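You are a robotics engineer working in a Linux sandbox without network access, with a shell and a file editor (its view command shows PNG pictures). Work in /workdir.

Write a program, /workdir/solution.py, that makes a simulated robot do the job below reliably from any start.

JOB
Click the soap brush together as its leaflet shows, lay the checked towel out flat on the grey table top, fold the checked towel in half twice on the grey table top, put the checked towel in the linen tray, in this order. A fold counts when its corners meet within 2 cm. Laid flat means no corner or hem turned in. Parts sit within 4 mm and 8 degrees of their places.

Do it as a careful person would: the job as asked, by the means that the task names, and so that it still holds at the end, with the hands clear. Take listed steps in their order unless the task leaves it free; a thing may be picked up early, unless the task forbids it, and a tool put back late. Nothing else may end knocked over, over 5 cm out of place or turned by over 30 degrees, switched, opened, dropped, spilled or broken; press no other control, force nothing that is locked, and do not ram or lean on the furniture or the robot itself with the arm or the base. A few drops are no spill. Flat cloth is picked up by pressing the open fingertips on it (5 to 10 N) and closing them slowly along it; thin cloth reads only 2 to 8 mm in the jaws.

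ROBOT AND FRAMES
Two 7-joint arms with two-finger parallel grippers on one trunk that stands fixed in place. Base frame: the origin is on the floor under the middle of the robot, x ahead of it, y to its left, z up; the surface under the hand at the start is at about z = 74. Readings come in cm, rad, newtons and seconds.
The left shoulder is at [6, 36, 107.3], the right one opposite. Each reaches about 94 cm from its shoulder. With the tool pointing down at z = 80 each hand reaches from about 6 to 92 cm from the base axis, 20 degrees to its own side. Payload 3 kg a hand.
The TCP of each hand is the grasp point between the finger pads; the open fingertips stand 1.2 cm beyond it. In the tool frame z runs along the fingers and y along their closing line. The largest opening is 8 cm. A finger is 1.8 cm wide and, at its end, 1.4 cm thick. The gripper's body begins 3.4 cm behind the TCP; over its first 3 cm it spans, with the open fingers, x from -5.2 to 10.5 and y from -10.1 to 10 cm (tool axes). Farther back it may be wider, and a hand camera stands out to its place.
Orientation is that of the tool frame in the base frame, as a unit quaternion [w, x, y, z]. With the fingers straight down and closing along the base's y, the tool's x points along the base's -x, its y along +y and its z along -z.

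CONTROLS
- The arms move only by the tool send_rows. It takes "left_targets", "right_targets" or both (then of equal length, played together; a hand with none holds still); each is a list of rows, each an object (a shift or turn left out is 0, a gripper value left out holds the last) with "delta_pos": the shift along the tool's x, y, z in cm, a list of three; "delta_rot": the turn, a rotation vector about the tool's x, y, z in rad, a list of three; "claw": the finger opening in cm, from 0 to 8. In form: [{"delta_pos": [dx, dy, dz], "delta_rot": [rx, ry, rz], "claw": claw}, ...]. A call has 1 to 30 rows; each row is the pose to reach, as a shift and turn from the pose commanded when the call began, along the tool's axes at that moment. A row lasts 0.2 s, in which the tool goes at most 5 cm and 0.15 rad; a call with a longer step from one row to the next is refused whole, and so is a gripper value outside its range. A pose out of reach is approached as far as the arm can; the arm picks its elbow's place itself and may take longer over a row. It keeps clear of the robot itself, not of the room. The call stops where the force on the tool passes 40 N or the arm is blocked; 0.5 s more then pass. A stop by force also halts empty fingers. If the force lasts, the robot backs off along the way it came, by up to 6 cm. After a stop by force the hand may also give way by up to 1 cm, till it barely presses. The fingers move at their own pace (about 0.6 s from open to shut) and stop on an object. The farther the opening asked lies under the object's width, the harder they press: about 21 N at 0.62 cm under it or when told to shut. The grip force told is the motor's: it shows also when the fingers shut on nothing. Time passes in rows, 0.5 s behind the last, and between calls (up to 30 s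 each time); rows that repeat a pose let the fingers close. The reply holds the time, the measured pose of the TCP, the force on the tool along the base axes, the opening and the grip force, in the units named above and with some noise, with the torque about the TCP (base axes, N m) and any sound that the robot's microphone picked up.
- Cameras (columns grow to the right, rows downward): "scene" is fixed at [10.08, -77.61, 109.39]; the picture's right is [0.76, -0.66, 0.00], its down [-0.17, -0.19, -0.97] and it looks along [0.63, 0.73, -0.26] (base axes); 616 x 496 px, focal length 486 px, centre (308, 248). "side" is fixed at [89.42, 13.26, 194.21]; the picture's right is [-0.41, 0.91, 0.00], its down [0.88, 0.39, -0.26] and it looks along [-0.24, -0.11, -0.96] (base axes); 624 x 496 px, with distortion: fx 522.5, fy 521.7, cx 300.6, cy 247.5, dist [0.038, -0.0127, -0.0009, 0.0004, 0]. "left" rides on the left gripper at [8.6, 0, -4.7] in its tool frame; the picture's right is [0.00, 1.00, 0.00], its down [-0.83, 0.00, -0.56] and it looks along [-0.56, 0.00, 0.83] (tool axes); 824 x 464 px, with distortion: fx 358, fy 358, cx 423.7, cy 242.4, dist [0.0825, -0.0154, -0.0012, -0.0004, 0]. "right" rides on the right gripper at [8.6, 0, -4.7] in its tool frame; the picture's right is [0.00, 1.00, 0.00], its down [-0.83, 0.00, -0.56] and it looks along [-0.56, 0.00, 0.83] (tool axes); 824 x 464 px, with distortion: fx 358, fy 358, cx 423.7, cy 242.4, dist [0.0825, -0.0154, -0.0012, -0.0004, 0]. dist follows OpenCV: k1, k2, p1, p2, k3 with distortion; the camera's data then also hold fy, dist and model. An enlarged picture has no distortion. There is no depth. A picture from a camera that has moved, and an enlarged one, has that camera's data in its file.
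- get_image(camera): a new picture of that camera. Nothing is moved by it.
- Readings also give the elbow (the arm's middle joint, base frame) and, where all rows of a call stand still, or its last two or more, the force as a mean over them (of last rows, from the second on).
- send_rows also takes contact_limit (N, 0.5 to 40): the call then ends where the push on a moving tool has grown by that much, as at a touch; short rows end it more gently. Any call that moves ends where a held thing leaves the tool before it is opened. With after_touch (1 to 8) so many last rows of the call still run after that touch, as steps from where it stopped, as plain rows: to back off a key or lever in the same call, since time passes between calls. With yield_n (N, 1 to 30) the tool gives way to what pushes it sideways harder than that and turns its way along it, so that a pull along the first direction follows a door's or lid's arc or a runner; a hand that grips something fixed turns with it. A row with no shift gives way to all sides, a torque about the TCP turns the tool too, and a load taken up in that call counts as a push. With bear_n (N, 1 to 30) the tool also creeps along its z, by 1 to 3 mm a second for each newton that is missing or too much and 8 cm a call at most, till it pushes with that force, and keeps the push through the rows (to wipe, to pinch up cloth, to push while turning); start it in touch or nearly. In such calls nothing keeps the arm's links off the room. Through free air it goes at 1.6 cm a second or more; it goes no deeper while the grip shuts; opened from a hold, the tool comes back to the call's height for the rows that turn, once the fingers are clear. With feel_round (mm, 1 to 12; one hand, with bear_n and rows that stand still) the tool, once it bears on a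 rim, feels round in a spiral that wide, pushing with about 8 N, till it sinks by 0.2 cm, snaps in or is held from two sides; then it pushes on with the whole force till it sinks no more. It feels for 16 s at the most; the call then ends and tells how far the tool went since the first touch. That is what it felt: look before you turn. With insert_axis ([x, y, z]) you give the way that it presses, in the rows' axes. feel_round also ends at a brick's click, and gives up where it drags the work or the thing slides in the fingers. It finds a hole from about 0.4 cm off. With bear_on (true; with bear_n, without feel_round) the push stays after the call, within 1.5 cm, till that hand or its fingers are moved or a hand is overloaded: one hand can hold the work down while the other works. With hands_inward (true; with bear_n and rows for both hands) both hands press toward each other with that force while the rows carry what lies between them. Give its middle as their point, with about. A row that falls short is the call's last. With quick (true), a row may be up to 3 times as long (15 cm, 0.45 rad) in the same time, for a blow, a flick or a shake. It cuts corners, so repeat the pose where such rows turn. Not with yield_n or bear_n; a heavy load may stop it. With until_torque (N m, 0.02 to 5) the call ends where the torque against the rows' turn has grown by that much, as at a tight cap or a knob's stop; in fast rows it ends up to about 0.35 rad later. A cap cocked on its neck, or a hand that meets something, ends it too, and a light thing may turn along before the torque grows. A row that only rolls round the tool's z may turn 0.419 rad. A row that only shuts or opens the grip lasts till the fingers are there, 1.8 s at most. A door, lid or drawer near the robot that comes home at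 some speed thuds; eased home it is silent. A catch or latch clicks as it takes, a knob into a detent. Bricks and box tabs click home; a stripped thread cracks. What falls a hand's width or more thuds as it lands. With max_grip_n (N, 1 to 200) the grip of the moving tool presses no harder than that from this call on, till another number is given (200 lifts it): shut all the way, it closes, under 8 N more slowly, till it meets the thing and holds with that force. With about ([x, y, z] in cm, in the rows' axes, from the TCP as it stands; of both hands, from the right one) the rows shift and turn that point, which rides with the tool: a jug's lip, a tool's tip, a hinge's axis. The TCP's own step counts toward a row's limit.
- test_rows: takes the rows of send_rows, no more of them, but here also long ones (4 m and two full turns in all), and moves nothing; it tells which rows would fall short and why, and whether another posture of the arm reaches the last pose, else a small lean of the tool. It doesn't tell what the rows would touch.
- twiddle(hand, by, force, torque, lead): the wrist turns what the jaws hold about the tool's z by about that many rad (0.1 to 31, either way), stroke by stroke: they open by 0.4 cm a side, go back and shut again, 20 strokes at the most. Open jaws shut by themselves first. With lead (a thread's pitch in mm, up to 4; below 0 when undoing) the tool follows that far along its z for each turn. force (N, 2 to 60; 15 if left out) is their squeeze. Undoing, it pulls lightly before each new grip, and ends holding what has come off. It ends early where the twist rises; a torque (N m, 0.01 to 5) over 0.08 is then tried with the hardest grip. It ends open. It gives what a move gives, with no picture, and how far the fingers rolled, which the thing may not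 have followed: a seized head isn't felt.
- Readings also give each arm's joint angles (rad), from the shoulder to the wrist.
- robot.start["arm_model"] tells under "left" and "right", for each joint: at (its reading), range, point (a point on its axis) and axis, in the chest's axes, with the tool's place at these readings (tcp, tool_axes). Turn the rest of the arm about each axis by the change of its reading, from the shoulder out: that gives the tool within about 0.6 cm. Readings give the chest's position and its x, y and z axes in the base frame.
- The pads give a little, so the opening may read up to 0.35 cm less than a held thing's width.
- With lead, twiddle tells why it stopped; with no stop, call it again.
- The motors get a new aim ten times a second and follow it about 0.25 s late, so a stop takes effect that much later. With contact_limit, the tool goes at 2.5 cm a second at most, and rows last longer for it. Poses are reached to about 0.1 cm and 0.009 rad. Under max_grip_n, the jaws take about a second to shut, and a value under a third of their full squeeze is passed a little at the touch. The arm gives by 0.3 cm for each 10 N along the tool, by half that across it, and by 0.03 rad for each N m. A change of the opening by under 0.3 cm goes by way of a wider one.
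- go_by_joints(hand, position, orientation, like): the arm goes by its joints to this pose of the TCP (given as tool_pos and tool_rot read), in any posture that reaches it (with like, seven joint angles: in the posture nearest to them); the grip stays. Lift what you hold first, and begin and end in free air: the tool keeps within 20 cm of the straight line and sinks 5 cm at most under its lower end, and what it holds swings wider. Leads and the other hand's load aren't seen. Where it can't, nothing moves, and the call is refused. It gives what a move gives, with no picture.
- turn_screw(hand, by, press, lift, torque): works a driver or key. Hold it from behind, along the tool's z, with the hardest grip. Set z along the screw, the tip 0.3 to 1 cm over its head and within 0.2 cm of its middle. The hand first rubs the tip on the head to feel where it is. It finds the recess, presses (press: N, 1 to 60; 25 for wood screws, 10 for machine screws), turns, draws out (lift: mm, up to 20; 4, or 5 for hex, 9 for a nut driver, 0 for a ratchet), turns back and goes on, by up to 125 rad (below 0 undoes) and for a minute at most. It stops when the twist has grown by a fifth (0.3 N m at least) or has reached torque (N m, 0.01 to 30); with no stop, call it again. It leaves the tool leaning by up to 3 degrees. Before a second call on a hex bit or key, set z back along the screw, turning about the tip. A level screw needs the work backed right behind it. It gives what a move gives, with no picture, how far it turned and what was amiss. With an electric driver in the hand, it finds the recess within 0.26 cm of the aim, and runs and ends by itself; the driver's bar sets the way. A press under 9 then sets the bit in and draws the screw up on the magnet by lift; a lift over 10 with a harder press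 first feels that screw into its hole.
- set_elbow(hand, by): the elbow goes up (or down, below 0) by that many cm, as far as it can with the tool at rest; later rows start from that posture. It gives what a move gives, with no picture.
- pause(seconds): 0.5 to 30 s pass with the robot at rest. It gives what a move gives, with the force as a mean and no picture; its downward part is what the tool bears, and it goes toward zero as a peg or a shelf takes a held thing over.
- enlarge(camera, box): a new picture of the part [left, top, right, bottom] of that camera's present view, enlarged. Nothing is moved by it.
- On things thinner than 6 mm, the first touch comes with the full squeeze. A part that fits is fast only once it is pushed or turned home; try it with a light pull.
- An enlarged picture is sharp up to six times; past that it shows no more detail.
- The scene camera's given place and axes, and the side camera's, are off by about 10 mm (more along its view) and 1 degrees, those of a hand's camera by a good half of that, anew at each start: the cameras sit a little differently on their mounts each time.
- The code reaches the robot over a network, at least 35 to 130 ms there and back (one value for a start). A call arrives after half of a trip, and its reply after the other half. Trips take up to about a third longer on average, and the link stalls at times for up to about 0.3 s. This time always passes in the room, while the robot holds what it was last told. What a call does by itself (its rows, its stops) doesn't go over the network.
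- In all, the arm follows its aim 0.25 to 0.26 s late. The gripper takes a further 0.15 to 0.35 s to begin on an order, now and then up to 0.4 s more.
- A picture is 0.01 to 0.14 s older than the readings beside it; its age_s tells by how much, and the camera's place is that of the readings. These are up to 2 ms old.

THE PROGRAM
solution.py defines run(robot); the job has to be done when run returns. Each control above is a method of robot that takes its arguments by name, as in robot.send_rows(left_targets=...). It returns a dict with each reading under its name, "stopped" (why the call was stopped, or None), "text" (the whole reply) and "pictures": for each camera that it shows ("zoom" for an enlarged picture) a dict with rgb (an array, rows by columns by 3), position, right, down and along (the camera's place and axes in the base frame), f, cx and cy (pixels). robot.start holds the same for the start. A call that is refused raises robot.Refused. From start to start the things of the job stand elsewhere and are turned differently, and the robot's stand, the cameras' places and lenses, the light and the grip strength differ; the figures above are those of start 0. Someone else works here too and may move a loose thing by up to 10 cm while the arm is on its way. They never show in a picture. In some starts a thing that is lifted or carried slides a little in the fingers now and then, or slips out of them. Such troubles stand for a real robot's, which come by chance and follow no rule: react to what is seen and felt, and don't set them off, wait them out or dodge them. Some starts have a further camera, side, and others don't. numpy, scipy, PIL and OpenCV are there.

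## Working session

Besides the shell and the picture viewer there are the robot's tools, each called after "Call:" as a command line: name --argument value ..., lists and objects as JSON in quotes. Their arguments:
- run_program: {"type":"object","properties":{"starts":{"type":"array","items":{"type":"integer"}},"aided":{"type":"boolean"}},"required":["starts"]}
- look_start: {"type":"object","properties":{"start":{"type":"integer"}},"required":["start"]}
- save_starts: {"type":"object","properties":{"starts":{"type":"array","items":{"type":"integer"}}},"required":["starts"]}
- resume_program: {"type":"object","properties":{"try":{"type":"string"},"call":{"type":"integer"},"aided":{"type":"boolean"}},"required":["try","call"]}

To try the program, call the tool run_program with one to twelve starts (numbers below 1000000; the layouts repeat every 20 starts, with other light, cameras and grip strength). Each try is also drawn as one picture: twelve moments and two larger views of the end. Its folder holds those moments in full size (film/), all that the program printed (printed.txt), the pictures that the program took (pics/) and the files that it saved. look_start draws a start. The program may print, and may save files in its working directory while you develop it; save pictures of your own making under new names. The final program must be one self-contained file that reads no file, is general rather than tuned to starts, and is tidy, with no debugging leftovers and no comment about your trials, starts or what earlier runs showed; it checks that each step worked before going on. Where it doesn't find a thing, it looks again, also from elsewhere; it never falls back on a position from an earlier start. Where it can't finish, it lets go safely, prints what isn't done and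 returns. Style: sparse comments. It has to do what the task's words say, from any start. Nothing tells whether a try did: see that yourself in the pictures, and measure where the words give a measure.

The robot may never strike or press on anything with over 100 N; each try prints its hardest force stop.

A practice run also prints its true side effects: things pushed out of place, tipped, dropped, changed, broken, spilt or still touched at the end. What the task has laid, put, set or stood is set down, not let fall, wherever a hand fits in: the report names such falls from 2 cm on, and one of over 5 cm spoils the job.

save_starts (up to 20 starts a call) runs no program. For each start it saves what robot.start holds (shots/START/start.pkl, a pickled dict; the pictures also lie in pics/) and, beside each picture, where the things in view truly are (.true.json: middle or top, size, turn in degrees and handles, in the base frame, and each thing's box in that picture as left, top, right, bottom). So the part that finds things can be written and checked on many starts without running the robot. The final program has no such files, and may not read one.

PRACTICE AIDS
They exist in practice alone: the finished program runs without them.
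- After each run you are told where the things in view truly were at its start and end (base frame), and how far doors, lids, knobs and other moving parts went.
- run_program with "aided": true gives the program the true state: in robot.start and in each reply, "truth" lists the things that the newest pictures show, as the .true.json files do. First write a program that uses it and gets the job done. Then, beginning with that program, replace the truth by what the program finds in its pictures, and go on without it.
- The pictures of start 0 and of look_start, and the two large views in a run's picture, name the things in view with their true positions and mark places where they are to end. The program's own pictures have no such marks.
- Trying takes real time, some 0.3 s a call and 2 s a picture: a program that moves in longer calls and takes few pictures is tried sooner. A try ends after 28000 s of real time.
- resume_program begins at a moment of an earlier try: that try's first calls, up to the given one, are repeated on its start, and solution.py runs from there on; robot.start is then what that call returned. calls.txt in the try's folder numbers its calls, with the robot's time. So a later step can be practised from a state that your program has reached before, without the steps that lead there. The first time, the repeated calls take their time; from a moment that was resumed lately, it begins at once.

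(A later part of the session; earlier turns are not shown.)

```bash
cd /workdir && cat src/a_base.py && cat dev.py full.py loop.py
```

```text
import contextlib
import functools
import itertools
import math

import cv2
import numpy as np
from scipy import ndimage, optimize
from scipy.spatial.transform import Rotation

HANDS = ("left", "right")
OTHER = {"left": "right", "right": "left"}
SIDE = {"left": 1.0, "right": -1.0}
DOWN = np.diag([-1.0, 1.0, -1.0])
UP = np.array([0.0, 0.0, 1.0])
TABLE = 74.0
TIP = 1.2
ARM_LENGTH, ARM_FOLDED, WRIST_OFFSET, WRIST_BACK = 71.9, 21.4, 8.8, 20.7
WRIST_PLAY = 2.7
EASY_POSTURE = [0.0, 0.2, 0.0, 1.8, 0.0, 1.6, 0.0]
CAMERA, CAMERA_AXIS = np.array([8.6, 0.0, -4.7]), np.array([-0.563, 0.0, 0.826])


class Failed(Exception):
    """A step could not be done."""


class Lost(Exception):
    """A thing is not where it was seen, or not held as planned; the step can be tried again."""


class Missed(Lost):
    """The fingers shut on nothing."""


def unit(v):
    v = np.asarray(v, float)
    return v / np.maximum(np.linalg.norm(v, axis=-1, keepdims=True), 1e-9)


def dist(a, b):
    return float(np.linalg.norm(np.asarray(a, float) - np.asarray(b, float)))


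def at(xy, z):
    return np.array([xy[0], xy[1], z], float)


def heading(angle):
    return np.array([math.cos(angle), math.sin(angle)])


def bearing(v):
    return math.atan2(v[1], v[0])


def left_of(v):
    return np.array([-v[1], v[0]])


def frame(angle):
    """Columns: the direction at this bearing and the one to its left."""
    return np.column_stack([heading(angle), left_of(heading(angle))])


def lattice(xs, ys, zs):
    return np.array(list(itertools.product(xs, ys, zs)), float)


def circle(radius, z, count=48):
    return np.array([at(radius * heading(a), z) for a in np.arange(count) * 2 * math.pi / count])


def resampled(path, run, steps):
    return np.column_stack([np.interp(steps, run, c) for c in path.T])


def lengths_along(path):
    return np.concatenate([[0], np.cumsum(np.linalg.norm(np.diff(path, axis=0), axis=1))])


def wrap(angle, period=2 * math.pi):
    return (angle + period / 2) % period - period / 2


def turn(vector):
    return Rotation.from_rotvec(np.asarray(vector, float)).as_matrix()


def rotvec(matrix):
    return Rotation.from_matrix(matrix).as_rotvec()


def down(yaw=0.0, pitch=0.0):
    """Fingers down, turned by yaw; a positive pitch swings the tips ahead."""
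    return turn([0, 0, yaw]) @ turn([0, -pitch, 0]) @ DOWN


class Arms:
    """Moves both hands to poses given in the base frame."""

    def __init__(self, robot):
        self.robot = robot
        self.last = robot.start
        self.heard = ""
        chest = np.array(robot.start["chest position"], float)
        self.shoulder = {h: chest + robot.start["arm_model"][h]["point"][0] for h in HANDS}

    def pos(self, hand):
        return np.array(self.last[hand + "_tool_pos"], float)

    def rot(self, hand):
        w, x, y, z = self.last[hand + "_tool_rot"]
        return Rotation.from_quat([x, y, z, w]).as_matrix()

    def pose(self, hand):
        return self.pos(hand), self.rot(hand)

    def width(self, hand):
        return float(self.last[hand + "_gripper_width"])

    def force(self, hand):
        return np.array(self.last.get(hand + "_mean force", self.last[hand + "_contact_force"]), float)

    def extent(self, hand, position, rotation):
        """The distance from the shoulder to the wrist at this pose."""
        arm = np.asarray(position, float) - WRIST_BACK * rotation[:, 2] - self.shoulder[hand]
        along = arm @ rotation[:, 2]
        return math.hypot(along, math.sqrt(max(arm @ arm - along ** 2, 0)) - WRIST_OFFSET)

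    def slack(self, hand, position, rotation):
        """How far the arm is from being stretched or folded at this pose."""
        extent = self.extent(hand, position, rotation)
        return min(ARM_LENGTH - extent, extent - ARM_FOLDED)

    def leaned(self, hand, position, rotation, spare=2.0):
        """The pose with the tool leaned outward or inward just enough to reach it."""
        axis = unit(np.cross(np.asarray(position, float) - self.shoulder[hand], UP))
        axis *= 1 if self.extent(hand, position, rotation) > ARM_LENGTH / 2 else -1
        for lean in np.arange(0, 1.1, 0.03):
            tilted = turn(lean * axis) @ rotation
            if self.slack(hand, position, tilted) > spare:
                break
        return np.asarray(position, float), tilted

    def wrist(self, hand, position, yaw):
        """How far the last joint is from the middle of its range when the tool is turned to this yaw."""
        return wrap(yaw - bearing(position[:2] - self.shoulder[hand][:2]) + SIDE[hand] * math.pi / 4)

    def way(self, hand, start, end):
        """The poses from one to another, turning the way round that the wrist allows."""
        ends = []
        for position, rotation in (start, end):
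            tilt = unit(np.cross(-UP, rotation[:, 2])) * math.acos(np.clip(-rotation[2, 2], -1, 1))
            yaw = bearing(-(turn(-tilt) @ rotation)[:, 0])
            ends.append(np.array([*position, *tilt, self.wrist(hand, position, yaw) - self.wrist(hand, position, 0)]))

        def pose(share):
            v = ends[0] + share * (ends[1] - ends[0])
            return v[:3], turn(v[3:6]) @ down(v[6])

        return pose

    def send(self, rows, **options):
        """Plays rows of (position, rotation, opening or None); returns why they stopped, if they did."""
        count = max(len(r) for r in rows.values())
        for first in range(0, count, 30):
            targets = {}
            for hand, poses in rows.items():
                p0, r0 = self.pose(hand) if first == 0 else poses[first - 1][:2]
                targets[hand + "_targets"] = out = []
                for p, r, claw in poses[first:first + 30]:
                    out.append({"delta_pos": (r0.T @ (p - p0)).tolist(), "delta_rot": rotvec(r0.T @ r).tolist()})
                    if claw is not None:
                        out[-1]["claw"] = float(np.clip(claw, 0, 8))
            self.last = self.robot.send_rows(**targets, **options)
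            self.heard += str(self.last.get("heard", ""))
            if self.last["stopped"]:
                return self.last["stopped"]
            if "bear_n" not in options and any(dist(r[:first + 30][-1][0], self.pos(h)) > 1.5 for h, r in rows.items()):
                return "the hand fell short of its aim"
        return None

    def move(self, *legs, speed=22.0, spin=0.7, claw=None, hold=0, **options):
        """Each leg maps hands to a position or to (position, rotation); the legs run one after another."""
        hands = [h for h in HANDS if any(h in leg for leg in legs)]
        now = {h: self.pose(h) for h in hands}
        rows = {h: [] for h in hands}
        for leg in legs:
            goal = dict(now)
            for h, g in leg.items():
                goal[h] = (np.asarray(g[0], float), g[1]) if isinstance(g, tuple) else (np.asarray(g, float), now[h][1])
            ways = {h: self.way(h, now[h], goal[h]) for h in hands}
            seconds = 0.01
            for way in ways.values():
                for (p0, r0), (p1, r1) in itertools.pairwise(map(way, np.linspace(0, 1, 7))):
                    seconds = max(seconds, 6 * dist(p0, p1) / speed, 6 * np.linalg.norm(rotvec(r0.T @ r1)) / spin)
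            steps = math.ceil(seconds / 0.2)
            for h in hands:
                rows[h] += [(*ways[h](k / steps), (claw or {}).get(h)) for k in range(1, steps + 1)]
            now = goal
        return self.send({h: r + [r[-1]] * hold for h, r in rows.items()}, **options)

    def go(self, hand, *stops, claw=None, **options):
        return self.move(*({hand: s} for s in stops), claw={hand: claw}, **options)

    def grip(self, hands, *openings, **options):
        return self.send({h: [(*self.pose(h), w) for w in openings] for h in hands}, **options)

    def unwind(self, hand, position, rotation):
        """Goes to a pose by the joints, if the arm fell short of it or is wound up at the shoulder."""
        joints = self.last[hand + "_joint angles"]
        if abs(joints[0]) > 1.3 or abs(joints[2]) > 0.7 or dist(self.pos(hand), position) > 3:
            with contextlib.suppress(self.robot.Refused):
                self.last = self.robot.go_by_joints(hand=hand, position=position.tolist(), like=EASY_POSTURE,
                                                    orientation=np.roll(Rotation.from_matrix(rotation).as_quat(), 1).tolist())

    def wait(self, seconds):
        self.last = self.robot.pause(seconds=seconds)
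import sys,glob,time,pickle,json
for _f in sorted(glob.glob('/workdir/src/*.py')):
    exec(compile(open(_f).read(),_f,'exec'))
np.set_printoptions(precision=2,suppress=True,linewidth=200)
T0=time.time()
def truth(r):
    return {t['name']:t for t in r.get('truth',[])}
def log(A,tag,hands=HANDS):
    r=A.last
    extra=[l for l in r['text'].split('\n') if not l.startswith(('left_','right_','chest','time','left joints','right joints'))]
    print(f"[{time.time()-T0:.0f}|{r['time']}] {tag}", *(f"{h[0]}:{r[h+'_tool_pos']} w{r[h+'_gripper_width']} g{r[h+'_grip_force']} F{A.force(h)}" for h in hands), [e[:150] for e in extra] or '')
def pj(c,p):
    d=np.array(p)-c['position']; z=d@c['along']
    return c['cx']+c['f']*(d@c['right'])/z, c['cy']+c['f']*(d@c['down'])/z, z
def zoom(robot,cam,p,half,c=None):
    c=c or robot.get_image(camera=cam)['pictures'][cam]
    u,v,z=pj(c,p); h=half*c['f']/z
    H,W=c['rgb'].shape[:2]
    return robot.enlarge(camera=cam,box=[int(max(0,u-h)),int(max(0,v-h)),int(min(W,u+h)),int(min(H,v+h))])
import builtins,os
_LOG=open('log.txt','a',buffering=1) if '/runs/' in os.getcwd() else sys.stdout
def print(*a,**k): builtins.print(*a,file=_LOG,**k)
def tw(r):
    t=truth(r).get('checked towel')
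    return t and (t['own_corners'],t['lies_open'])
def loadpic(f):
    d=json.load(open(f[:-4]+'.json')); d['rgb']=cv2.imread(f)[:,:,::-1].copy(); return d

CAM=np.array([8.6,0,-4.7]); ALONG=np.array([-0.563,0,0.826])
def viewpose(target,d,yaw,pitch,roll=0):
    R=turn([roll,0,0])@down(yaw,pitch)
    return (np.array(target)-d*(R@ALONG)-R@CAM,R)
_N=[0]
def snap(A,h,tag,box=None,mount=None):
    r=A.robot.get_image(camera=h) if box is None else A.robot.enlarge(camera=h,box=box)
    p=r['pictures'][h if box is None else 'zoom']; _N[0]+=1
    os.makedirs('d',exist_ok=True); n=f'd/{_N[0]:03d}_{tag}_{h}'
    cv2.imwrite(n+'.png',p['rgb'][:,:,::-1])
    d={k:(v.tolist() if hasattr(v,'tolist') else v) for k,v in p.items() if k!='rgb'}
    d['last']={k:v for k,v in A.last.items() if k.startswith(('left_','right_'))}; d['truth']=r.get('truth')
    json.dump(d,open(n+'.json','w'))
    TR.update(truth(r))
    return View(p,mount)
TR={}

class Spy:
    """wraps robot: logs every call, saves pictures with truth"""
    def __init__(s,robot): s.r=robot; s.start=robot.start; s.Refused=robot.Refused; s.last=robot.start; s.n=0; TR.update(truth(robot.start))
    def __getattr__(s,name):
        f=getattr(s.r,name)
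        def call(**k):
            import inspect
            s.n+=1; r=f(**k); TR.update(truth(r))
            who=[fr.function for fr in inspect.stack(0)[1:7] if fr.function not in('send','move','go','grip','carry','look','run','<module>','_run_code','_run_module_as_main','wrapped','g')][:2]
            if 'left_tool_pos' in r:
                s.last=r
                hs=[h for h in HANDS if h+'_targets' in k] or HANDS
                extra=[l[:110] for l in r['text'].split('\n') if not l.startswith(('left_','right_','chest','time','left joints','right joints'))]
                extra=['touch' if 'as much as was asked' in e else e for e in extra]
                print(f"{s.n} [{time.time()-T0:.0f}|{r['time']}] {'<'.join(who)}", *(f"{h[0]}:{np.round(r[h+'_tool_pos'],1).tolist()} w{r[h+'_gripper_width']} g{r[h+'_grip_force']:.0f} F{np.round(r[h+'_contact_force']).astype(int).tolist()}".replace(', ',',') for h in hs), *extra)
            for cam,p in r.get('pictures',{}).items():
                os.makedirs('d',exist_ok=True); n=f"d/{s.n:03d}_{('rep' if who[0]=='own' else who[-1]) if who else 'run'}_{k['camera']}"
                cv2.imwrite(n+'.png',p['rgb'][:,:,::-1])
                d={a:(v.tolist() if hasattr(v,'tolist') else v) for a,v in p.items() if a!='rgb'}
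                d['last']={a:v for a,v in s.last.items() if a.startswith(('left_','right_'))}; d['truth']=r.get('truth')
                json.dump(d,open(n+'.json','w')); CUR[0]=n
                if tw(r) and 'towel' in SHOW and tw(r)!=CUR[1]: print('     truth',str(tw(r)).replace(', ',',')); CUR[1]=tw(r)
            return r
        return call
CUR=['d/000',None]; SHOW={'towel'}
def drawcloth(c):
    im=c.plan.rgb[:,:,::-1].copy(); im[~c.plan.seen]//=2
    for p in c.plan.pixel(c.outline[::4]): cv2.circle(im,tuple(np.int32(p).tolist()),0,(255,0,255),-1)
    for k in c.corners():
        a,b=(tuple(np.int32(c.plan.pixel(p)).tolist()) for p in (k.place,k.place+3*k.inward))
        cv2.line(im,a,b,(0,0,255),1); cv2.putText(im,f'{k.flaw:.1f}',a,0,0.5,(255,0,0),2)
    return im
def hook():
    ci=Cloth.__init__
    def wrapped(self,plan,*a,**k):
        ci(self,plan,*a,**k); im=drawcloth(self)
        if len(self.outline)>100:
            h=Sheet(self.outline); print(f'     sheet mid {h.middle} L{h.lengths} W{h.widths} rag {h.ragged:.1f} blunt {h.blunt.round(1)} area {self.area:.0f}')
        if 'checked towel' in TR:
            for i,p in enumerate(TR['checked towel']['own_corners']):
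                q=tuple(np.int32(plan.pixel(plan.view.slide(p,plan.z))).tolist()); cv2.circle(im,q,5,(0,255,255),1); cv2.putText(im,str(i),(q[0]-16,q[1]+14),0,0.5,(0,255,255),2)
        cv2.imwrite(CUR[0]+'_plan.jpg',im)
        np.savez_compressed(CUR[0]+'_plan.npz',rgb=plan.rgb,seen=plan.seen,origin=plan.origin,cell=plan.cell,z=plan.z,eye=plan.view.eye)
    Cloth.__init__=wrapped
def TrueSite():
    tb=TR['grey table top']['top']; t=TR['linen tray']; tray=(np.array(t.get('top',t.get('centre'))[:2]),math.radians(t['yaw']+90))
    t=TR['soap brush leaflet']; a=math.radians(t['yaw']+90)
    s=Site(tb[0]-30.75,tb[1]+48,tray,(np.array(t['centre'][:2])-9.9*heading(a),a))
    t=TR['ring rest']; s.rest=(np.array(t['centre'][:2]),math.radians(t['yaw']+90))
    for n,t in TR.items():
        if n in('brush dish','bristle head','soap chamber','push top'): s.posts[n]=(np.array(t['centre'][:2]),max(t['size'][:2])/2,t['foot_top_z'][1]-74)
    return s
def xcal(A,E):
    V=[E.look(h) for h in HANDS]
    A.move({h:at(A.pos(h),108) for h in HANDS})
    for x,y,d,yaw,pitch,roll in [(78,12,60,0.3,0.3,0),(68,0,50,0.9,0.0,0.15),(64,0,50,-0.3,-0.45,0.55),(58,18,50,-0.6,-0.8,0.15),(52,26,56,0,-0.55,0),(70,22,62,0,-0.35,0)]:
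        A.move({h:viewpose([x,SIDE[h]*y,74],d,-SIDE[h]*yaw,pitch,-SIDE[h]*roll) for h in HANDS},hold=1)
        V+=[E.look(h) for h in HANDS]
    E.mounts,P=fit_mounts(V,HANDS*7); print('mounts',E.mounts); pickle.dump(E.mounts,open(f'/workdir/cache/m{NUM}.pkl','wb'))
def sidepic(robot,p,half=28):
    return zoom(robot,'scene',p,half,robot.r.get_image(camera='scene')['pictures']['scene'])

import re,traceback
sys.path.insert(0,'/workdir')
NUM=int((re.findall(r'start(\d+)',os.getcwd()) or [0])[-1])
def prime(robot,cal=True):
    """works both from a start and from a resumed moment"""
    import lay
    TR.update(lay.layout(NUM)); TR.update(json.load(open('/workdir/cache/leaf.json')).get(str(NUM%20),{}))
    hook(); R=Spy(robot)
    if 'arm_model' not in robot.start or 'left' not in robot.start.get('pictures',{}) or 'right' not in robot.start.get('pictures',{}):
        st=dict(R.pause(seconds=0.5)); st['arm_model']=pickle.load(open(f'/workdir/shots/{NUM%20}/start.pkl','rb'))['arm_model']
        st['pictures']={h:R.get_image(camera=h)['pictures'][h] for h in HANDS}; R.start=st
    A=Arms(R); E=Eyes(R,A); f=f'/workdir/cache/m{NUM}.pkl'
    if os.path.exists(f): E.mounts=pickle.load(open(f,'rb'))
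    elif cal: xcal(A,E)
    return R,A,E
def guarded(f):
    def run(robot):
        global T0; T0=time.time()
        try: f(robot)
        except Exception: print(traceback.format_exc()[-900:])
    return run
def clear_parts(A):
    """dev: shove everything that is in the towel's way to the left edge"""
    S=TrueSite(); lim=S.tray[0][1]+13+48
    for name,z,w in (('push top',1.5,6),('soap chamber',2.6,8),('bristle head',4.2,6),('brush dish',2.3,4)):
        p,r,top=S.posts[name]
        if p[1]-r>lim+3: continue
        c=lattice(S.front+np.arange(5,34),S.left-np.arange(r+0.5,14),(74,)); ok=S.gaps(c,(name,))>r+1.5
        to=c[np.argmax(c[:,1]-100*~ok-0.01*abs(c[:,0]-p[0]))][:2]; off=np.array([-3.7*(r>4),0])
        rot=A.leaned('left',at(max(p,to,key=lambda q:q[0])+off,74+z+8),down(-1.57))[1]
        A.go('left',(at(p+off,86),rot),at(p+off,74+z),claw=w); A.grip(['left'],0,max_grip_n=25)
        A.go('left',at(p+off,80+z),at(to+off,80+z),at(to+off,74+z)); A.grip(['left'],min(w,A.width('left')+1.5)); A.go('left',at(to+off,86))
        TR[name]['centre'][:2]=to.tolist(); S.posts[name]=(to,r,top)
def own(R):
    R.get_image(camera='scene'); return np.array(TR['checked towel']['own_corners'])
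def variant():
    n=int(open('/workdir/cache/n').read()); open('/workdir/cache/n','w').write(str(n+1)); print('VARIANT',n); return n
def spread():
    C=np.array(TR['checked towel']['own_corners'])[:,:2]
    return f"01 {C[1]-C[0]} 32 {C[2]-C[3]} 30 {C[0]-C[3]} 21 {C[1]-C[2]} max {max(dist(a,b) for a in C for b in C):.1f}"
def traced(obj,*names):
    for n in names:
        def g(*a,f=getattr(obj,n),n=n,**k):
            v=f(*a,**k); print('   ',n,'->',v); return v
        setattr(obj,n,g)
DEBUG={}
def loadview(f,mounts=None):
    d=loadpic(f); d={k:(np.array(v) if isinstance(v,list) and k!='truth' else v) for k,v in d.items()}
    L=d['last']; hand=min(HANDS,key=lambda h:dist(L[h+'_tool_pos'],d['position']))
    class FA(Arms):
        def __init__(s): s.last=L
    class FR:
        def get_image(s,camera): return {'pictures':{camera:d}}
    E=Eyes.__new__(Eyes); E.arms=FA(); E.robot=FR(); E.mounts=mounts or {h:np.zeros(6) for h in HANDS}
    v=E.look(hand); v.hand=hand; v.truth={t['name']:t for t in d['truth'] or []}; v.arms=E.arms; return v
def surveyed(n):
    d=f"/workdir/runs/0{22 if n<10 else 23}_start{n}"; fs=sorted(glob.glob(d+'/d/*xcal*.png'))
    V=[loadview(f) for f in fs]; c=f'/workdir/cache/sv{n}.pkl'
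    if not os.path.exists(c): pickle.dump(fit_mounts(V,[v.hand for v in V]),open(c,'wb'))
    M,P=pickle.load(open(c,'rb')); import lay; T=lay.layout(n); T.update(json.load(open('/workdir/cache/leaf.json')).get(str(n),{}))
    for v in V: v.remount(M[v.hand]); T.update(v.truth)
    return V,M,P,T
def DEBUG_PRINT(*a): print('   >',*(round(float(v),2) if isinstance(v,(float,np.floating)) else v for v in a))
def brush_truth(R):
    for c in('left','scene'): R.get_image(camera=c)
    d=np.array(TR['brush dish']['centre']); ok=True; out=[]
    for n,z in(('bristle head',76.95),('brush seal',77.9),('soap chamber',80.4),('push top',82.95)):
        e=np.array(TR[n]['centre'])-at(d,z); ok&=np.linalg.norm(e)<0.33 and min(TR[n]['tilt'],180-TR[n]['tilt'])<5; out.append(f"{e.round(2).tolist()}/{TR[n]['tilt']}")
    print('RES brush',ok,d,*out)
def begin(robot):
    import lay
    TR.update(lay.layout(NUM)); hook(); R=Spy(robot); A=Arms(R); E=Eyes(R,A); S,V=survey(A,E)
    pickle.dump(E.mounts,open(f'/workdir/cache/m{NUM}.pkl','wb')); return R,A,E,S,V
def save_site(S):
    pickle.dump(dict(front=S.front,left=S.left,tray=S.tray,leaflet=S.leaflet,rest=S.rest,dish=S.posts.get(DISH)),open(f'/workdir/cache/site{NUM}.pkl','wb'))
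def load_site():
    d=pickle.load(open(f'/workdir/cache/site{NUM}.pkl','rb')); S=Site(d['front'],d['left'],d['tray'],d['leaflet']); S.rest=d['rest']; S.posts={DISH:d['dish']}; return S
def DEBUG_STAGE(stage,h,T):
    t=TR.get('checked towel'); out=''
    if t:
        C=np.array(t['own_corners']); out=f"open {t['lies_open']}"; m=max(dist(a,b) for a in C for b in C)
        if m<7: out+=f" SPREAD {m:.1f} {((C[:,:2]-C[:,:2].mean(0))@h.left).round(1)}"
        elif dist(C[0],C[1])+dist(C[2],C[3])<12: out+=f" PAIRS {(C[1]-C[0])[:2].round(1)} {(C[2]-C[3])[:2].round(1)}"
    neat=f"mid{(h.middle-T.room).round(0)} L{h.lengths.round(1)} W{h.widths.round(1)} r{h.ragged:.1f} b{h.blunt.max():.1f} a{h.area/47/33:.3f}" if h.ragged<3.5 and h.blunt.max()<4.5 else ''
    print(f"STAGE {stage} @{CUR[0][2:].split('_')[0]} {neat} {out}")
    if time.time()-T0>DEBUG.get('limit',1e9): raise Failed('time is up')
    return -1 if stage==2 and DEBUG.get('loop') else stage
import random
random.seed(NUM)
DEBUG['coin']=lambda: True
def _fold():
    v=random.choice(DEBUG.get('folds',[(-0.7,5,3.5,0.6)])); DEBUG_PRINT('fold',*v); return v
DEBUG['fold']=_fold
exec(open('/workdir/dev.py').read())
@guarded
def run(robot):
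    SHOW.clear(); R,A,E,S,V=begin(robot); B=Brush(A,E,S); T=Towel(A,E,S)
    B.assemble(V,T.spot(0,LONG/2)); save_site(S); print('RES calls',R.n); SHOW.add('towel')
    T.sight_tray(); T.choose_room(); print('RES room',T.room.round())
    T.stow(); print('RES DONE')
exec(open('/workdir/dev.py').read())
@guarded
def run(robot):
    SHOW.clear(); R,A,E,S,V=begin(robot); B=Brush(A,E,S); T=Towel(A,E,S); DEBUG.update(limit=3000,loop=True)
    B.assemble(V,T.spot(0,LONG/2)); save_site(S); print('RES calls',R.n); SHOW.add('towel')
    T.sight_tray(); T.choose_room(); print('RES room',T.room.round())
    T.stow(); print('RES DONE')
```

```bash
cd /workdir && cat src/e_cloth.py src/c_site.py && tail -n 70 exp.py && cat solution.py corn.py tr.py
```

```text
LONG, SHORT = 47.0, 33.0
# Flat, folded once and folded twice: the range of lengths, the range of widths and the least area.
SHAPES = (((44.8, 48.5), (31.7, 34.2), 0.978 * LONG * SHORT),
          ((45.0, 48.8), (15.0, 17.5), 0.48 * LONG * SHORT),
          ((21.5, 24.6), (15.5, 17.8), 0.23 * LONG * SHORT))
NIPS = ((False, 2.4, 4.5), (True, 3.1, 3.6), (False, 3.2, 6.0), (True, 4.5, 5.5))
EMPTY, ANY_PLIES, FOUR_PLIES = 0.07, (0.11, 1.7), (0.375, 0.47)
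SHARP = 1.15
ROUNDS = 120


class Corner:
    """A convex point of the towel's outline."""

    def __init__(self, place, inward, flaw):
        self.place, self.inward, self.flaw = place, inward, flaw


def cloth_layers(rgb, seen, cell):
    """The masks of the green stripes in a picture and of the whole checked cloth."""
    light, green, warm = tones(rgb)
    if not seen.any():
        return seen, seen
    plain = seen & (np.abs(warm - np.median(warm[seen & (np.abs(warm) < 0.45)])) < 0.15)
    green = green - np.percentile(green[plain], 20)
    warm = warm - np.median(warm[plain])
    stripes = opened(seen & (green > 0.045) & (warm < 0.2) & (warm > -0.15 - 1.5 * green), 1)
    away = clearance(stripes) * cell
    table = plain & (away > 3.0)
    for _ in range(3):
        lift = light - spread_over(light, table, 3 / cell)
        table &= lift > -0.06
    even = np.hypot(*np.gradient(blur(light, 1.2))) < 0.016
    table = ndimage.binary_propagation(table & even, mask=even)
    white = plain & (away < 3.0) & (lift > 0.1) & ~table
    white &= light - spread_over(light, white & closed(stripes, 1.5 / cell), 2 / cell) > -1.2 * lift
    white = opened(white, 1)
    white &= ndimage.binary_propagation(stripes, mask=white | (away < 0.35))
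    pieces = blobs(closed(stripes | white, 1.5 / cell))
    if not pieces:
        return stripes, np.zeros_like(seen)
    return stripes, ndimage.binary_fill_holes(max(pieces, key=lambda m: (m & stripes).sum()))


class Cloth:
    """The towel as it shows in a plan of the table."""

    def __init__(self, plan):
        self.plan = plan
        self.stripes, self.mask = cloth_layers(plan.rgb, plan.seen, plan.cell)
        self.area = self.mask.sum() * plan.cell ** 2
        self.outline = np.zeros((0, 2))
        if self.area > 20:
            contours, _ = cv2.findContours(self.mask.astype(np.uint8), cv2.RETR_EXTERNAL, cv2.CHAIN_APPROX_NONE)
            ring = ndimage.gaussian_filter1d(plan.place(max(contours, key=len)[:, 0]), 1.5, axis=0, mode="wrap")
            run = lengths_along(ring)
            self.outline = resampled(ring, run, np.arange(0, run[-1], 0.1))
            self.middle = plan.xy[self.mask].mean(0)

    def weave(self, place):
        """The bearing of the stripes about a place, up to a quarter turn."""
        dx, dy = np.gradient(tones(self.plan.rgb, 2.0)[1])
        slope = (dx + 1j * dy)[(np.linalg.norm(self.plan.xy - place, axis=-1) < 4.5) & (clearance(~self.mask) > 5)]
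        return np.angle((slope ** 4 / (np.abs(slope) ** 2 + 1e-12)).sum()) / 4 % (math.pi / 2)

    def corners(self):
        """The outline's points; the flaw tells how far each is from a square corner with straight sides."""
        ring = self.outline
        if len(ring) < 150:
            return []
        sides = {n: [np.arctan2(*(np.roll(ring, s * n, 0) - ring).T[::-1]) for s in (1, -1)] for n in (12, 25, 45)}
        angle = {n: (a - b) % (2 * math.pi) for n, (a, b) in sides.items()}
        hidden = self.plan.sample(clearance(~np.pad(self.plan.seen[1:-1, 1:-1], 1)), ring) * self.plan.cell < 1.0
        found = []
        for i in np.flatnonzero((angle[25] == ndimage.minimum_filter1d(angle[25], 35, mode="wrap"))
                                & (angle[25] < 2.5) & ~hidden):
            bent = sum(abs(wrap(sides[12][k][i] - sides[45][k][i])) for k in (0, 1))
            found.append(Corner(ring[i], heading(sides[45][1][i] + angle[45][i] / 2),
                                abs(angle[25][i] - 1.65) + 0.7 * bent))
        return found


class Sheet:
    """The quadrilateral that fits an outline: corners near left, far left, far right, near right."""

    def __init__(self, outline):
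        box = cv2.boxPoints(cv2.minAreaRect(outline.astype(np.float32))).astype(float)
        along = unit(max(box[1] - box[0], box[2] - box[1], key=np.linalg.norm))
        axes = frame(wrap(bearing(along) - math.pi / 2, math.pi))
        box = np.array([box[np.argmax(box @ axes @ signs)] for signs in ((-1, 1), (1, 1), (1, -1), (-1, -1))])
        self.corners = np.array([self.corner(outline, box[i], box[i - 1], box[i - 3]) for i in range(4)])
        a, b, c, d = self.corners
        self.middle = self.corners.mean(0)
        self.left = unit(a + b - c - d)
        self.ahead = -left_of(self.left)
        self.lengths, self.widths = np.array([dist(a, d), dist(b, c)]), np.array([dist(a, b), dist(d, c)])
        self.area = cv2.contourArea(outline.astype(np.float32))
        ring = self.corners.astype(np.float32)
        self.ragged = max(abs(cv2.pointPolygonTest(ring, tuple(map(float, p)), True)) for p in outline[::3])
        self.blunt = np.array([np.linalg.norm(outline - p, axis=1).min() for p in self.corners])

    def fits(self, lengths, widths, area):
        """Whether it is a neat oblong of such a size."""
        return (all(lengths[0] < v < lengths[1] for v in self.lengths) and all(widths[0] < v < widths[1] for v in self.widths)
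                and self.area > area and self.ragged < 1.5 and self.blunt.max() < SHARP)

    @staticmethod
    def corner(outline, place, *neighbours):
        """Where the two edges that run into a corner of the bounding box meet."""
        axes = np.array([unit(n - place) for n in neighbours])
        local = (outline - place) @ axes.T
        inset = np.zeros(2)
        for k in (0, 1):
            edge = local[(local[:, 1 - k] > 2.5) & (local[:, 1 - k] < 8) & (local[:, k] < 2.5), k]
            inset[k] = np.median(edge) if len(edge) else 0.0
        return place + inset @ axes


TRAY_HALF, TRAY_RIM, TRAY_FLOOR = np.array([15.25, 11.25]), 2.8, 0.6
REST_HALF, REST_HEIGHT = np.array([3.7, 2.2]), 0.7
LEAFLET_HALF, LEAFLET_HEIGHT, LEAFLET_LEAN = 21.0, 26.5, math.radians(30)
HAND_BODY = np.vstack([lattice((-3.2, 0, 3.2), np.linspace(-10.1, 10.1, 7), (-3.4, -10)),
                       lattice((-5.2,), (-4, 0, 4), (-4, -9)),
                       lattice((7, 10.5), (-1.6, 1.6), (-3.4, -8)),
                       lattice((-5, 5), (-5, 5), (-15, -22))])


def box_gap(excess):
    """The distance from a box, given how far a point lies beyond each pair of its faces."""
    return np.linalg.norm(np.maximum(excess, 0), axis=-1) + np.minimum(excess.max(-1), 0)


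class Site:
    """The table and what stands on it. Boxes are (middle, bearing), posts are (middle, radius, height)."""

    def __init__(self, front, left, tray, leaflet):
        self.front, self.left, self.tray, self.leaflet = front, left, tray, leaflet
        self.rest = None
        self.posts = {}

    def on_table(self, xy):
        return (xy[..., 0] > self.front - 0.6) & (xy[..., 1] < self.left + 0.6)

    def gaps(self, points, but=()):
        """Each point's distance from the nearest thing on the table."""
        xy, height = points[..., :2], points[..., 2:] - TABLE
        excess = [np.concatenate([np.linalg.norm(xy - place, axis=-1, keepdims=True) - radius, height - top], -1)
                  for name, (place, radius, top) in self.posts.items() if name not in but]
        for name, box, half, top in (("tray", self.tray, TRAY_HALF, TRAY_RIM), ("rest", self.rest, REST_HALF, REST_HEIGHT)):
            if box and name not in but:
                excess.append(np.concatenate([np.abs((xy - box[0]) @ frame(box[1])) - half, height - top], -1))
        local = (xy - self.leaflet[0]) @ frame(self.leaflet[1])
        face = height * math.sin(LEAFLET_LEAN) - local[..., :1] * math.cos(LEAFLET_LEAN)
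        excess.append(np.concatenate([face, np.abs(local[..., 1:]) - LEAFLET_HALF, height - LEAFLET_HEIGHT], -1))
        return np.min([box_gap(e) for e in excess], axis=0)

    def room_for(self, position, rotation, opening, but=()):
        """The hand's distance from the things on the table, and that of its body from the table."""
        fingers = np.vstack([lattice((-0.9, 0.9), (-opening / 2 - 1.4, 0, opening / 2 + 1.4), (TIP,)),
                             lattice((-1, 1), (-opening / 2 - 2.8, opening / 2 + 2.8), (-2,))])
        body = HAND_BODY @ rotation.T + position
        return min(self.gaps(np.vstack([body, fingers @ rotation.T + position]), but).min(), body[:, 2].min() - TABLE)

    def screen(self, view):
        """Hides the leaflet and the posts in a view."""
        for place, radius, top in self.posts.values():
            view.hide(at(place, TABLE) + np.vstack([circle(radius + 0.6, 0), circle(min(radius, 2.7) + 0.6, top)]))
        back = LEAFLET_HEIGHT * math.tan(LEAFLET_LEAN)
        view.hide(np.array([at(self.leaflet[0] + frame(self.leaflet[1]) @ [x, side * (LEAFLET_HALF + 0.7)], TABLE + z)
                            for x, z in ((-0.5, 0), (20, 0), (back - 0.5, LEAFLET_HEIGHT + 0.7)) for side in (-1, 1)]))
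        return view
def finish(R,T):
    T.draw('right',np.array([T.site.front,T.room[1]-3]),0.0,[(6,6),(18,4),(24.5,2)]); c,h=look(T,'b'); layers(heading(0)); return h
def gather(R,T,strip,strokes,dz,xg=-0.5,pics=True,grip=15):
    A=T.arms; hand,inward="right",bearing(strip.left); C0=own(R); p=strip.middle+xg*strip.ahead; ws=[]
    for i,(x,op,w1,press) in enumerate(strokes):
        s=T.stance(hand,strip.middle+x*strip.ahead,inward,True,op,math.pi-inward)
        if i==0:
            T.touch({hand:s},press,2.2)
            if pics: frontcam(T,p)
        else:
            A.go(hand,A.pos(hand)+0.8*UP); A.grip([hand],op); A.go(hand,(s[0]+1.3*UP,s[1]),(s[0]+0.4*UP,s[1]),speed=8); A.grip([hand],None,None,None,bear_n=press)
        A.send({hand:[(*A.pose(hand),v) for v in [*np.arange(op-0.7,w1+0.3,-0.7),w1,w1]]},bear_n=press,max_grip_n=grip); ws.append(((own(R)-C0)[:,:2]@strip.left).round(1).tolist())
    s=T.stance(hand,p,inward,True,op,math.pi-inward); A.go(hand,A.pos(hand)+0.6*UP,(s[0]+dz*UP,s[1]),speed=8)
    if pics: frontpic(T,p)
    A.grip([hand],0,max_grip_n=grip); ws.append(A.width(hand)); T.twist[hand]=s[2]
    T.carry(T.rise([hand],4),speed=10)
    if pics: frontpic(T,p,0,8,7); A.go('left',A.pos('left')+[0,15,15],T.aside('left'))
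    T.carry(T.rise([hand],18),speed=15); ws.append(A.width(hand)); print('   > ',ws)
def hangdraw(R,T,path=None,pic=True):
    A=T.arms; o=np.array([T.site.front,T.room[1]-3]); path=path or [(-9,26),(-9,7),(6,6),(18,4),(24.5,2)]
    L=[{'right':T.holding('right',o+[a,0],z,math.pi)} for a,z in path]; T.carry(L[0],speed=15,hold=4)
    if pic: sidepic(R,A.pos('right')-12*UP,15)
    own(R); layers(heading(0)); T.carry(*L[1:],speed=12); T.release(['right'],5); c,h=look(T,'b'); layers(heading(0)); return h
def rescoop(T,pack):
    hand='right'; back=-pack.left*np.sign(pack.left[0]); crease,inward=pack.middle-pack.lengths.mean()/2*back,bearing(back)
    S={hand:T.stance(hand,crease+2.45*back,inward,True,5.5,math.pi+0.4-inward)}; T.touch(S,8,3)
    T.slide({hand:[(0.225*min(k,8)*back,(5.05-0.45*min(k,7))*(k<9)) for k in range(11)]},8); T.take_hold(S,(0.1,2))
    T.carry(*({hand:T.holding(hand,crease+run*back,z,inward)} for run,z in((7.5,6),(16,18),(20,27))),speed=15)
def tilted(T,hand,place,z,yaw,back,roll,op=0):
    """pose with the outer fingertip's inner edge at place/z; roll>0 points the tips along back"""
    r=turn(at(left_of(back),0)*-roll)@down(yaw); y=r[:,1]*np.sign(r[:2,1]@back)
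    for _ in range(2):
        p=at(place,74+z)+y*op/2-TIP*r[:,2]
        if T.arms.slack(hand,p,r)<1: r=T.arms.leaned(hand,p,r,1.2)[1]
    return p,r
def plough(R,T,h,op,roll,press,pics=True):
    A=T.arms; hand,back='left',-h.left; end=h.corners[:2].mean(0); yaw=bearing(h.ahead); C0=own(R)
    p,r=tilted(T,hand,end-0.7*back,1.4*math.sin(max(roll,0)),yaw,back,roll,op)
    A.go('right',A.pos('right')+[0,-22,0]); T.touch({hand:(p,r,0,op)},press,2.2)
    if pics: A.go('right',A.leaned('right',at(end+[-27,-5],83),down(0.15,0.72)),claw=8)
    pic=lambda:pics and T.eyes.look('right',at(A.pos(hand)[:2],A.pos(hand)[2]-2)+lattice((-8.5,0),(-6,6),(-2,4)))
    n=int((op-1)/0.5); ws=np.linspace(op,1.0,n+1)
    T.slide({hand:[((op-w)/2*back,w) for w in [*ws[1:],1.0]]},press); pic()
    A.grip([hand],0,max_grip_n=16); T.twist[hand]=0; w=A.width(hand)
    A.go(hand,A.pos(hand)+at(2*back,5),speed=10); pic()
    print('   > w',w,A.width(hand),'moved',((own(R)-C0)[:,:2]@h.left).round(1))
    if pics: A.go('right',A.pos('right')+[0,-20,15])
    A.go('right',(np.array([45,-55,112.]),down()))
def over(R,T,h,roll,short,z=1.5):
    A=T.arms; hand,back='left',-h.left; far=h.corners[2:].mean(0); yaw=bearing(h.ahead)
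    L=[{hand:tilted(T,hand,far-a*back,b,yaw,back,c*roll)} for a,b,c in [(38,13,0),(26,18,0.5),(14,15,1),(6,8,1),(short+1,4,1),(short,z,1)]]
    T.carry(*L[:3],speed=14); sidepic(R,at(h.middle,82),22); T.carry(*L[3:],speed=12); sidepic(R,at(far,76),14)
    T.release([hand],5); A.go(hand,A.pos(hand)+[0,0,10]); look(T,'b'); layers(h.left)
def plough(R,T,h,op,take,roll,press,x=0):
    A=T.arms; hand,back='left',-h.left; end=h.corners[:2].mean(0)+x*h.ahead; yaw=bearing(h.ahead); C0=own(R)
    p,r=tilted(T,hand,end-(op-take)*back,1.4*math.sin(max(roll,0)),yaw,back,roll,op)
    A.go('right',(np.array([45,-55,112.]),down())); T.touch({hand:(p,r,0,op)},press,2.2)
    n=int((op-1)/0.5); ws=np.linspace(op,1.0,n+1)
    T.slide({hand:[((op-w)/2*back,w) for w in [*ws[1:],1.0]]},press)
    A.grip([hand],0,max_grip_n=16); T.twist[hand]=0; w=A.width(hand)
    A.go(hand,A.pos(hand)+at(2*back,5),speed=10)
    print('   > w',w,A.width(hand),'moved',((own(R)-C0)[:,:2]@h.left).round(1))
def over(R,T,h,roll,path,rel,after,x=0):
    A=T.arms; hand,back='left',-h.left; far=h.corners[2:].mean(0)+x*h.ahead; yaw=bearing(h.ahead)
    P=lambda a,b,c=1:{hand:tilted(T,hand,far-a*back,b,yaw,back,c*roll)}
    T.carry(P(35,12,0),P(26,16,0.5),*(P(*p) for p in path),speed=13)
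    cam=lambda:R.enlarge(camera='left',box=[174,140,674,464])
    cam(); T.release([hand],rel); cam()
    if after: A.move(*(P(*p) for p in after),speed=7); cam()
    A.go(hand,A.pos(hand)+[0,0,10]); look(T,'b'); layers(h.left)
exec(open('/workdir/dev.py').read()); exec(open('/workdir/exp.py').read())
@guarded
def run(robot):
    SHOW.clear(); R,A,E=prime(robot); T=Towel(A,E,load_site()); v=variant(); print('CYCLE',v)
    h=Sheet(T.see('right',T.room,(23,32),0.2).outline)
    plough(R,T,h,*[(6.5,4.5,0.035,6),(6.5,3.2,0.035,6),(6.5,5.8,0.035,6)][v])
    over(R,T,h,*[(0.1,[(14,12),(7,5),(5,2)],6,[]),(0.1,[(14,13),(6,6),(3.8,2)],6,[]),(0.1,[(15,12),(8,5),(6.3,2)],3,[(5,3),(2,3),(0,1.5)])][v])
"""corn.py RUN cols start:call,call ... -> crops of the bluntest corner (or k after slash)"""
import sys,glob
exec(open('/workdir/dev.py').read())
ims=[]
for a in sys.argv[3:]:
    s,cs=a.split(':')
    for c in cs.split(','):
        c,_,k=c.partition('/')
        f=glob.glob(f'runs/{sys.argv[1]}_start{s}/d/{int(c):03d}_*.png')[0]; v=loadview(f,pickle.load(open(f'cache/m{s}.pkl','rb')))
        C=np.array(v.truth['checked towel']['own_corners']); cl=Cloth(Plan(v,C.mean(0)[:2],(19,27),74.2)); h=Sheet(cl.outline)
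        k=int(k) if k else h.blunt.argmax(); p=h.corners[k]; i=np.linalg.norm(C[:,:2]-p,axis=1).argmin(); m=p+2.5*np.sign(h.middle-p)
        g=np.stack(np.meshgrid(np.linspace(5,-5,240),np.linspace(5,-5,240),indexing='ij'),-1)+m
        im=cv2.remap(v.rgb,v.pixels(np.dstack([g,np.full((240,240),74.2)])).astype(np.float32),None,cv2.INTER_CUBIC)[:,:,::-1].copy()
        q=(m+5-v.slide(C[i],74.2))*24; cv2.circle(im,(int(q[1]),int(q[0])),3,(0,0,255),1)
        cv2.putText(im,f'{s}:{c} c{i} z{C[i,2]-74:.1f} b{h.blunt[k]:.1f}',(2,14),0,0.5,(0,0,255),1); ims.append(im)
n=int(sys.argv[2]); ims+=[ims[0]*0]*(-len(ims)%n)
cv2.imwrite('v/a.jpg',np.vstack([np.hstack(ims[i:i+n]) for i in range(0,len(ims),n)]))
import sys,re,subprocess
out=subprocess.run(['./tw.sh',*sys.argv[1:]],capture_output=True,text=True).stdout
for l in out.split('\n'):
    if l.startswith('=='): print('\n'+l.split('/')[1],end=' '); continue
    m=re.match(r' S (-?\d) @(\d+)',l)
    if not m: continue
    st=int(m[1]); o=re.search(r'open ([\d.]+)',l); a=re.search(r' a([\d.]+)',l); sp=re.search(r'SPREAD ([\d.]+)',l)
    s=f"({sp[1]})" if sp else f"{float((o or a or [0,0])[1])*100:.0f}"
    act='U' if 'hang' in l else 'D' if 'renew' in l else 'F' if 'lay -1 True' in l else 'N' if 'lay -1' in l else 'A' if 'lay 1' in l else 's' if 'smooth' in l else 'k' if 'skim' in l else 'e' if 'ease' in l else 'O' if 'unfold' in l else '?'
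    if st>=0: act=f'[{st}]'
    if 'LOST' in l: act+='!'
    print(s+act+(' DONE' if 'DONE' in l else '')+(' ERR' if 'Error' in l else ''),end=' ')
print()
```

```bash
cd /workdir && cp -r src src_ctx9 && cat ed.py && sed -i 's/v.slide(C\[i\],74.2))/v.slide(C[i],74.2)[:2])/' corn.py && python3 corn.py 102 7 88:201,210,252,261,303,312,385,446,484,552,661 91:300,307,328,551 96:210,216,223,235,241,282,435,475,549,612 81:353,359 84:608
```

```text
import re
class F:
    def __init__(s,n): s.p='/workdir/src/'+n+'.py'; s.s=open(s.p).read()
    def __enter__(s): return s
    def __exit__(s,t,*a):
        if t is None: open(s.p,'w').write(s.s)
    def r(s,a,b,n=1):
        assert a in s.s,a; s.s=s.s.replace(a,b,n)
    def m(s,name,new,ind='    '):
        m=re.search(r'^'+ind+'def '+name+r'\(.*?\n(?=\n+ {0,%d}\S|\Z)'%len(ind),s.s,re.S|re.M); assert m,name
        s.s=s.s[:m.start()]+new.lstrip('\n')+s.s[m.end()+(0 if new else 1):]
```

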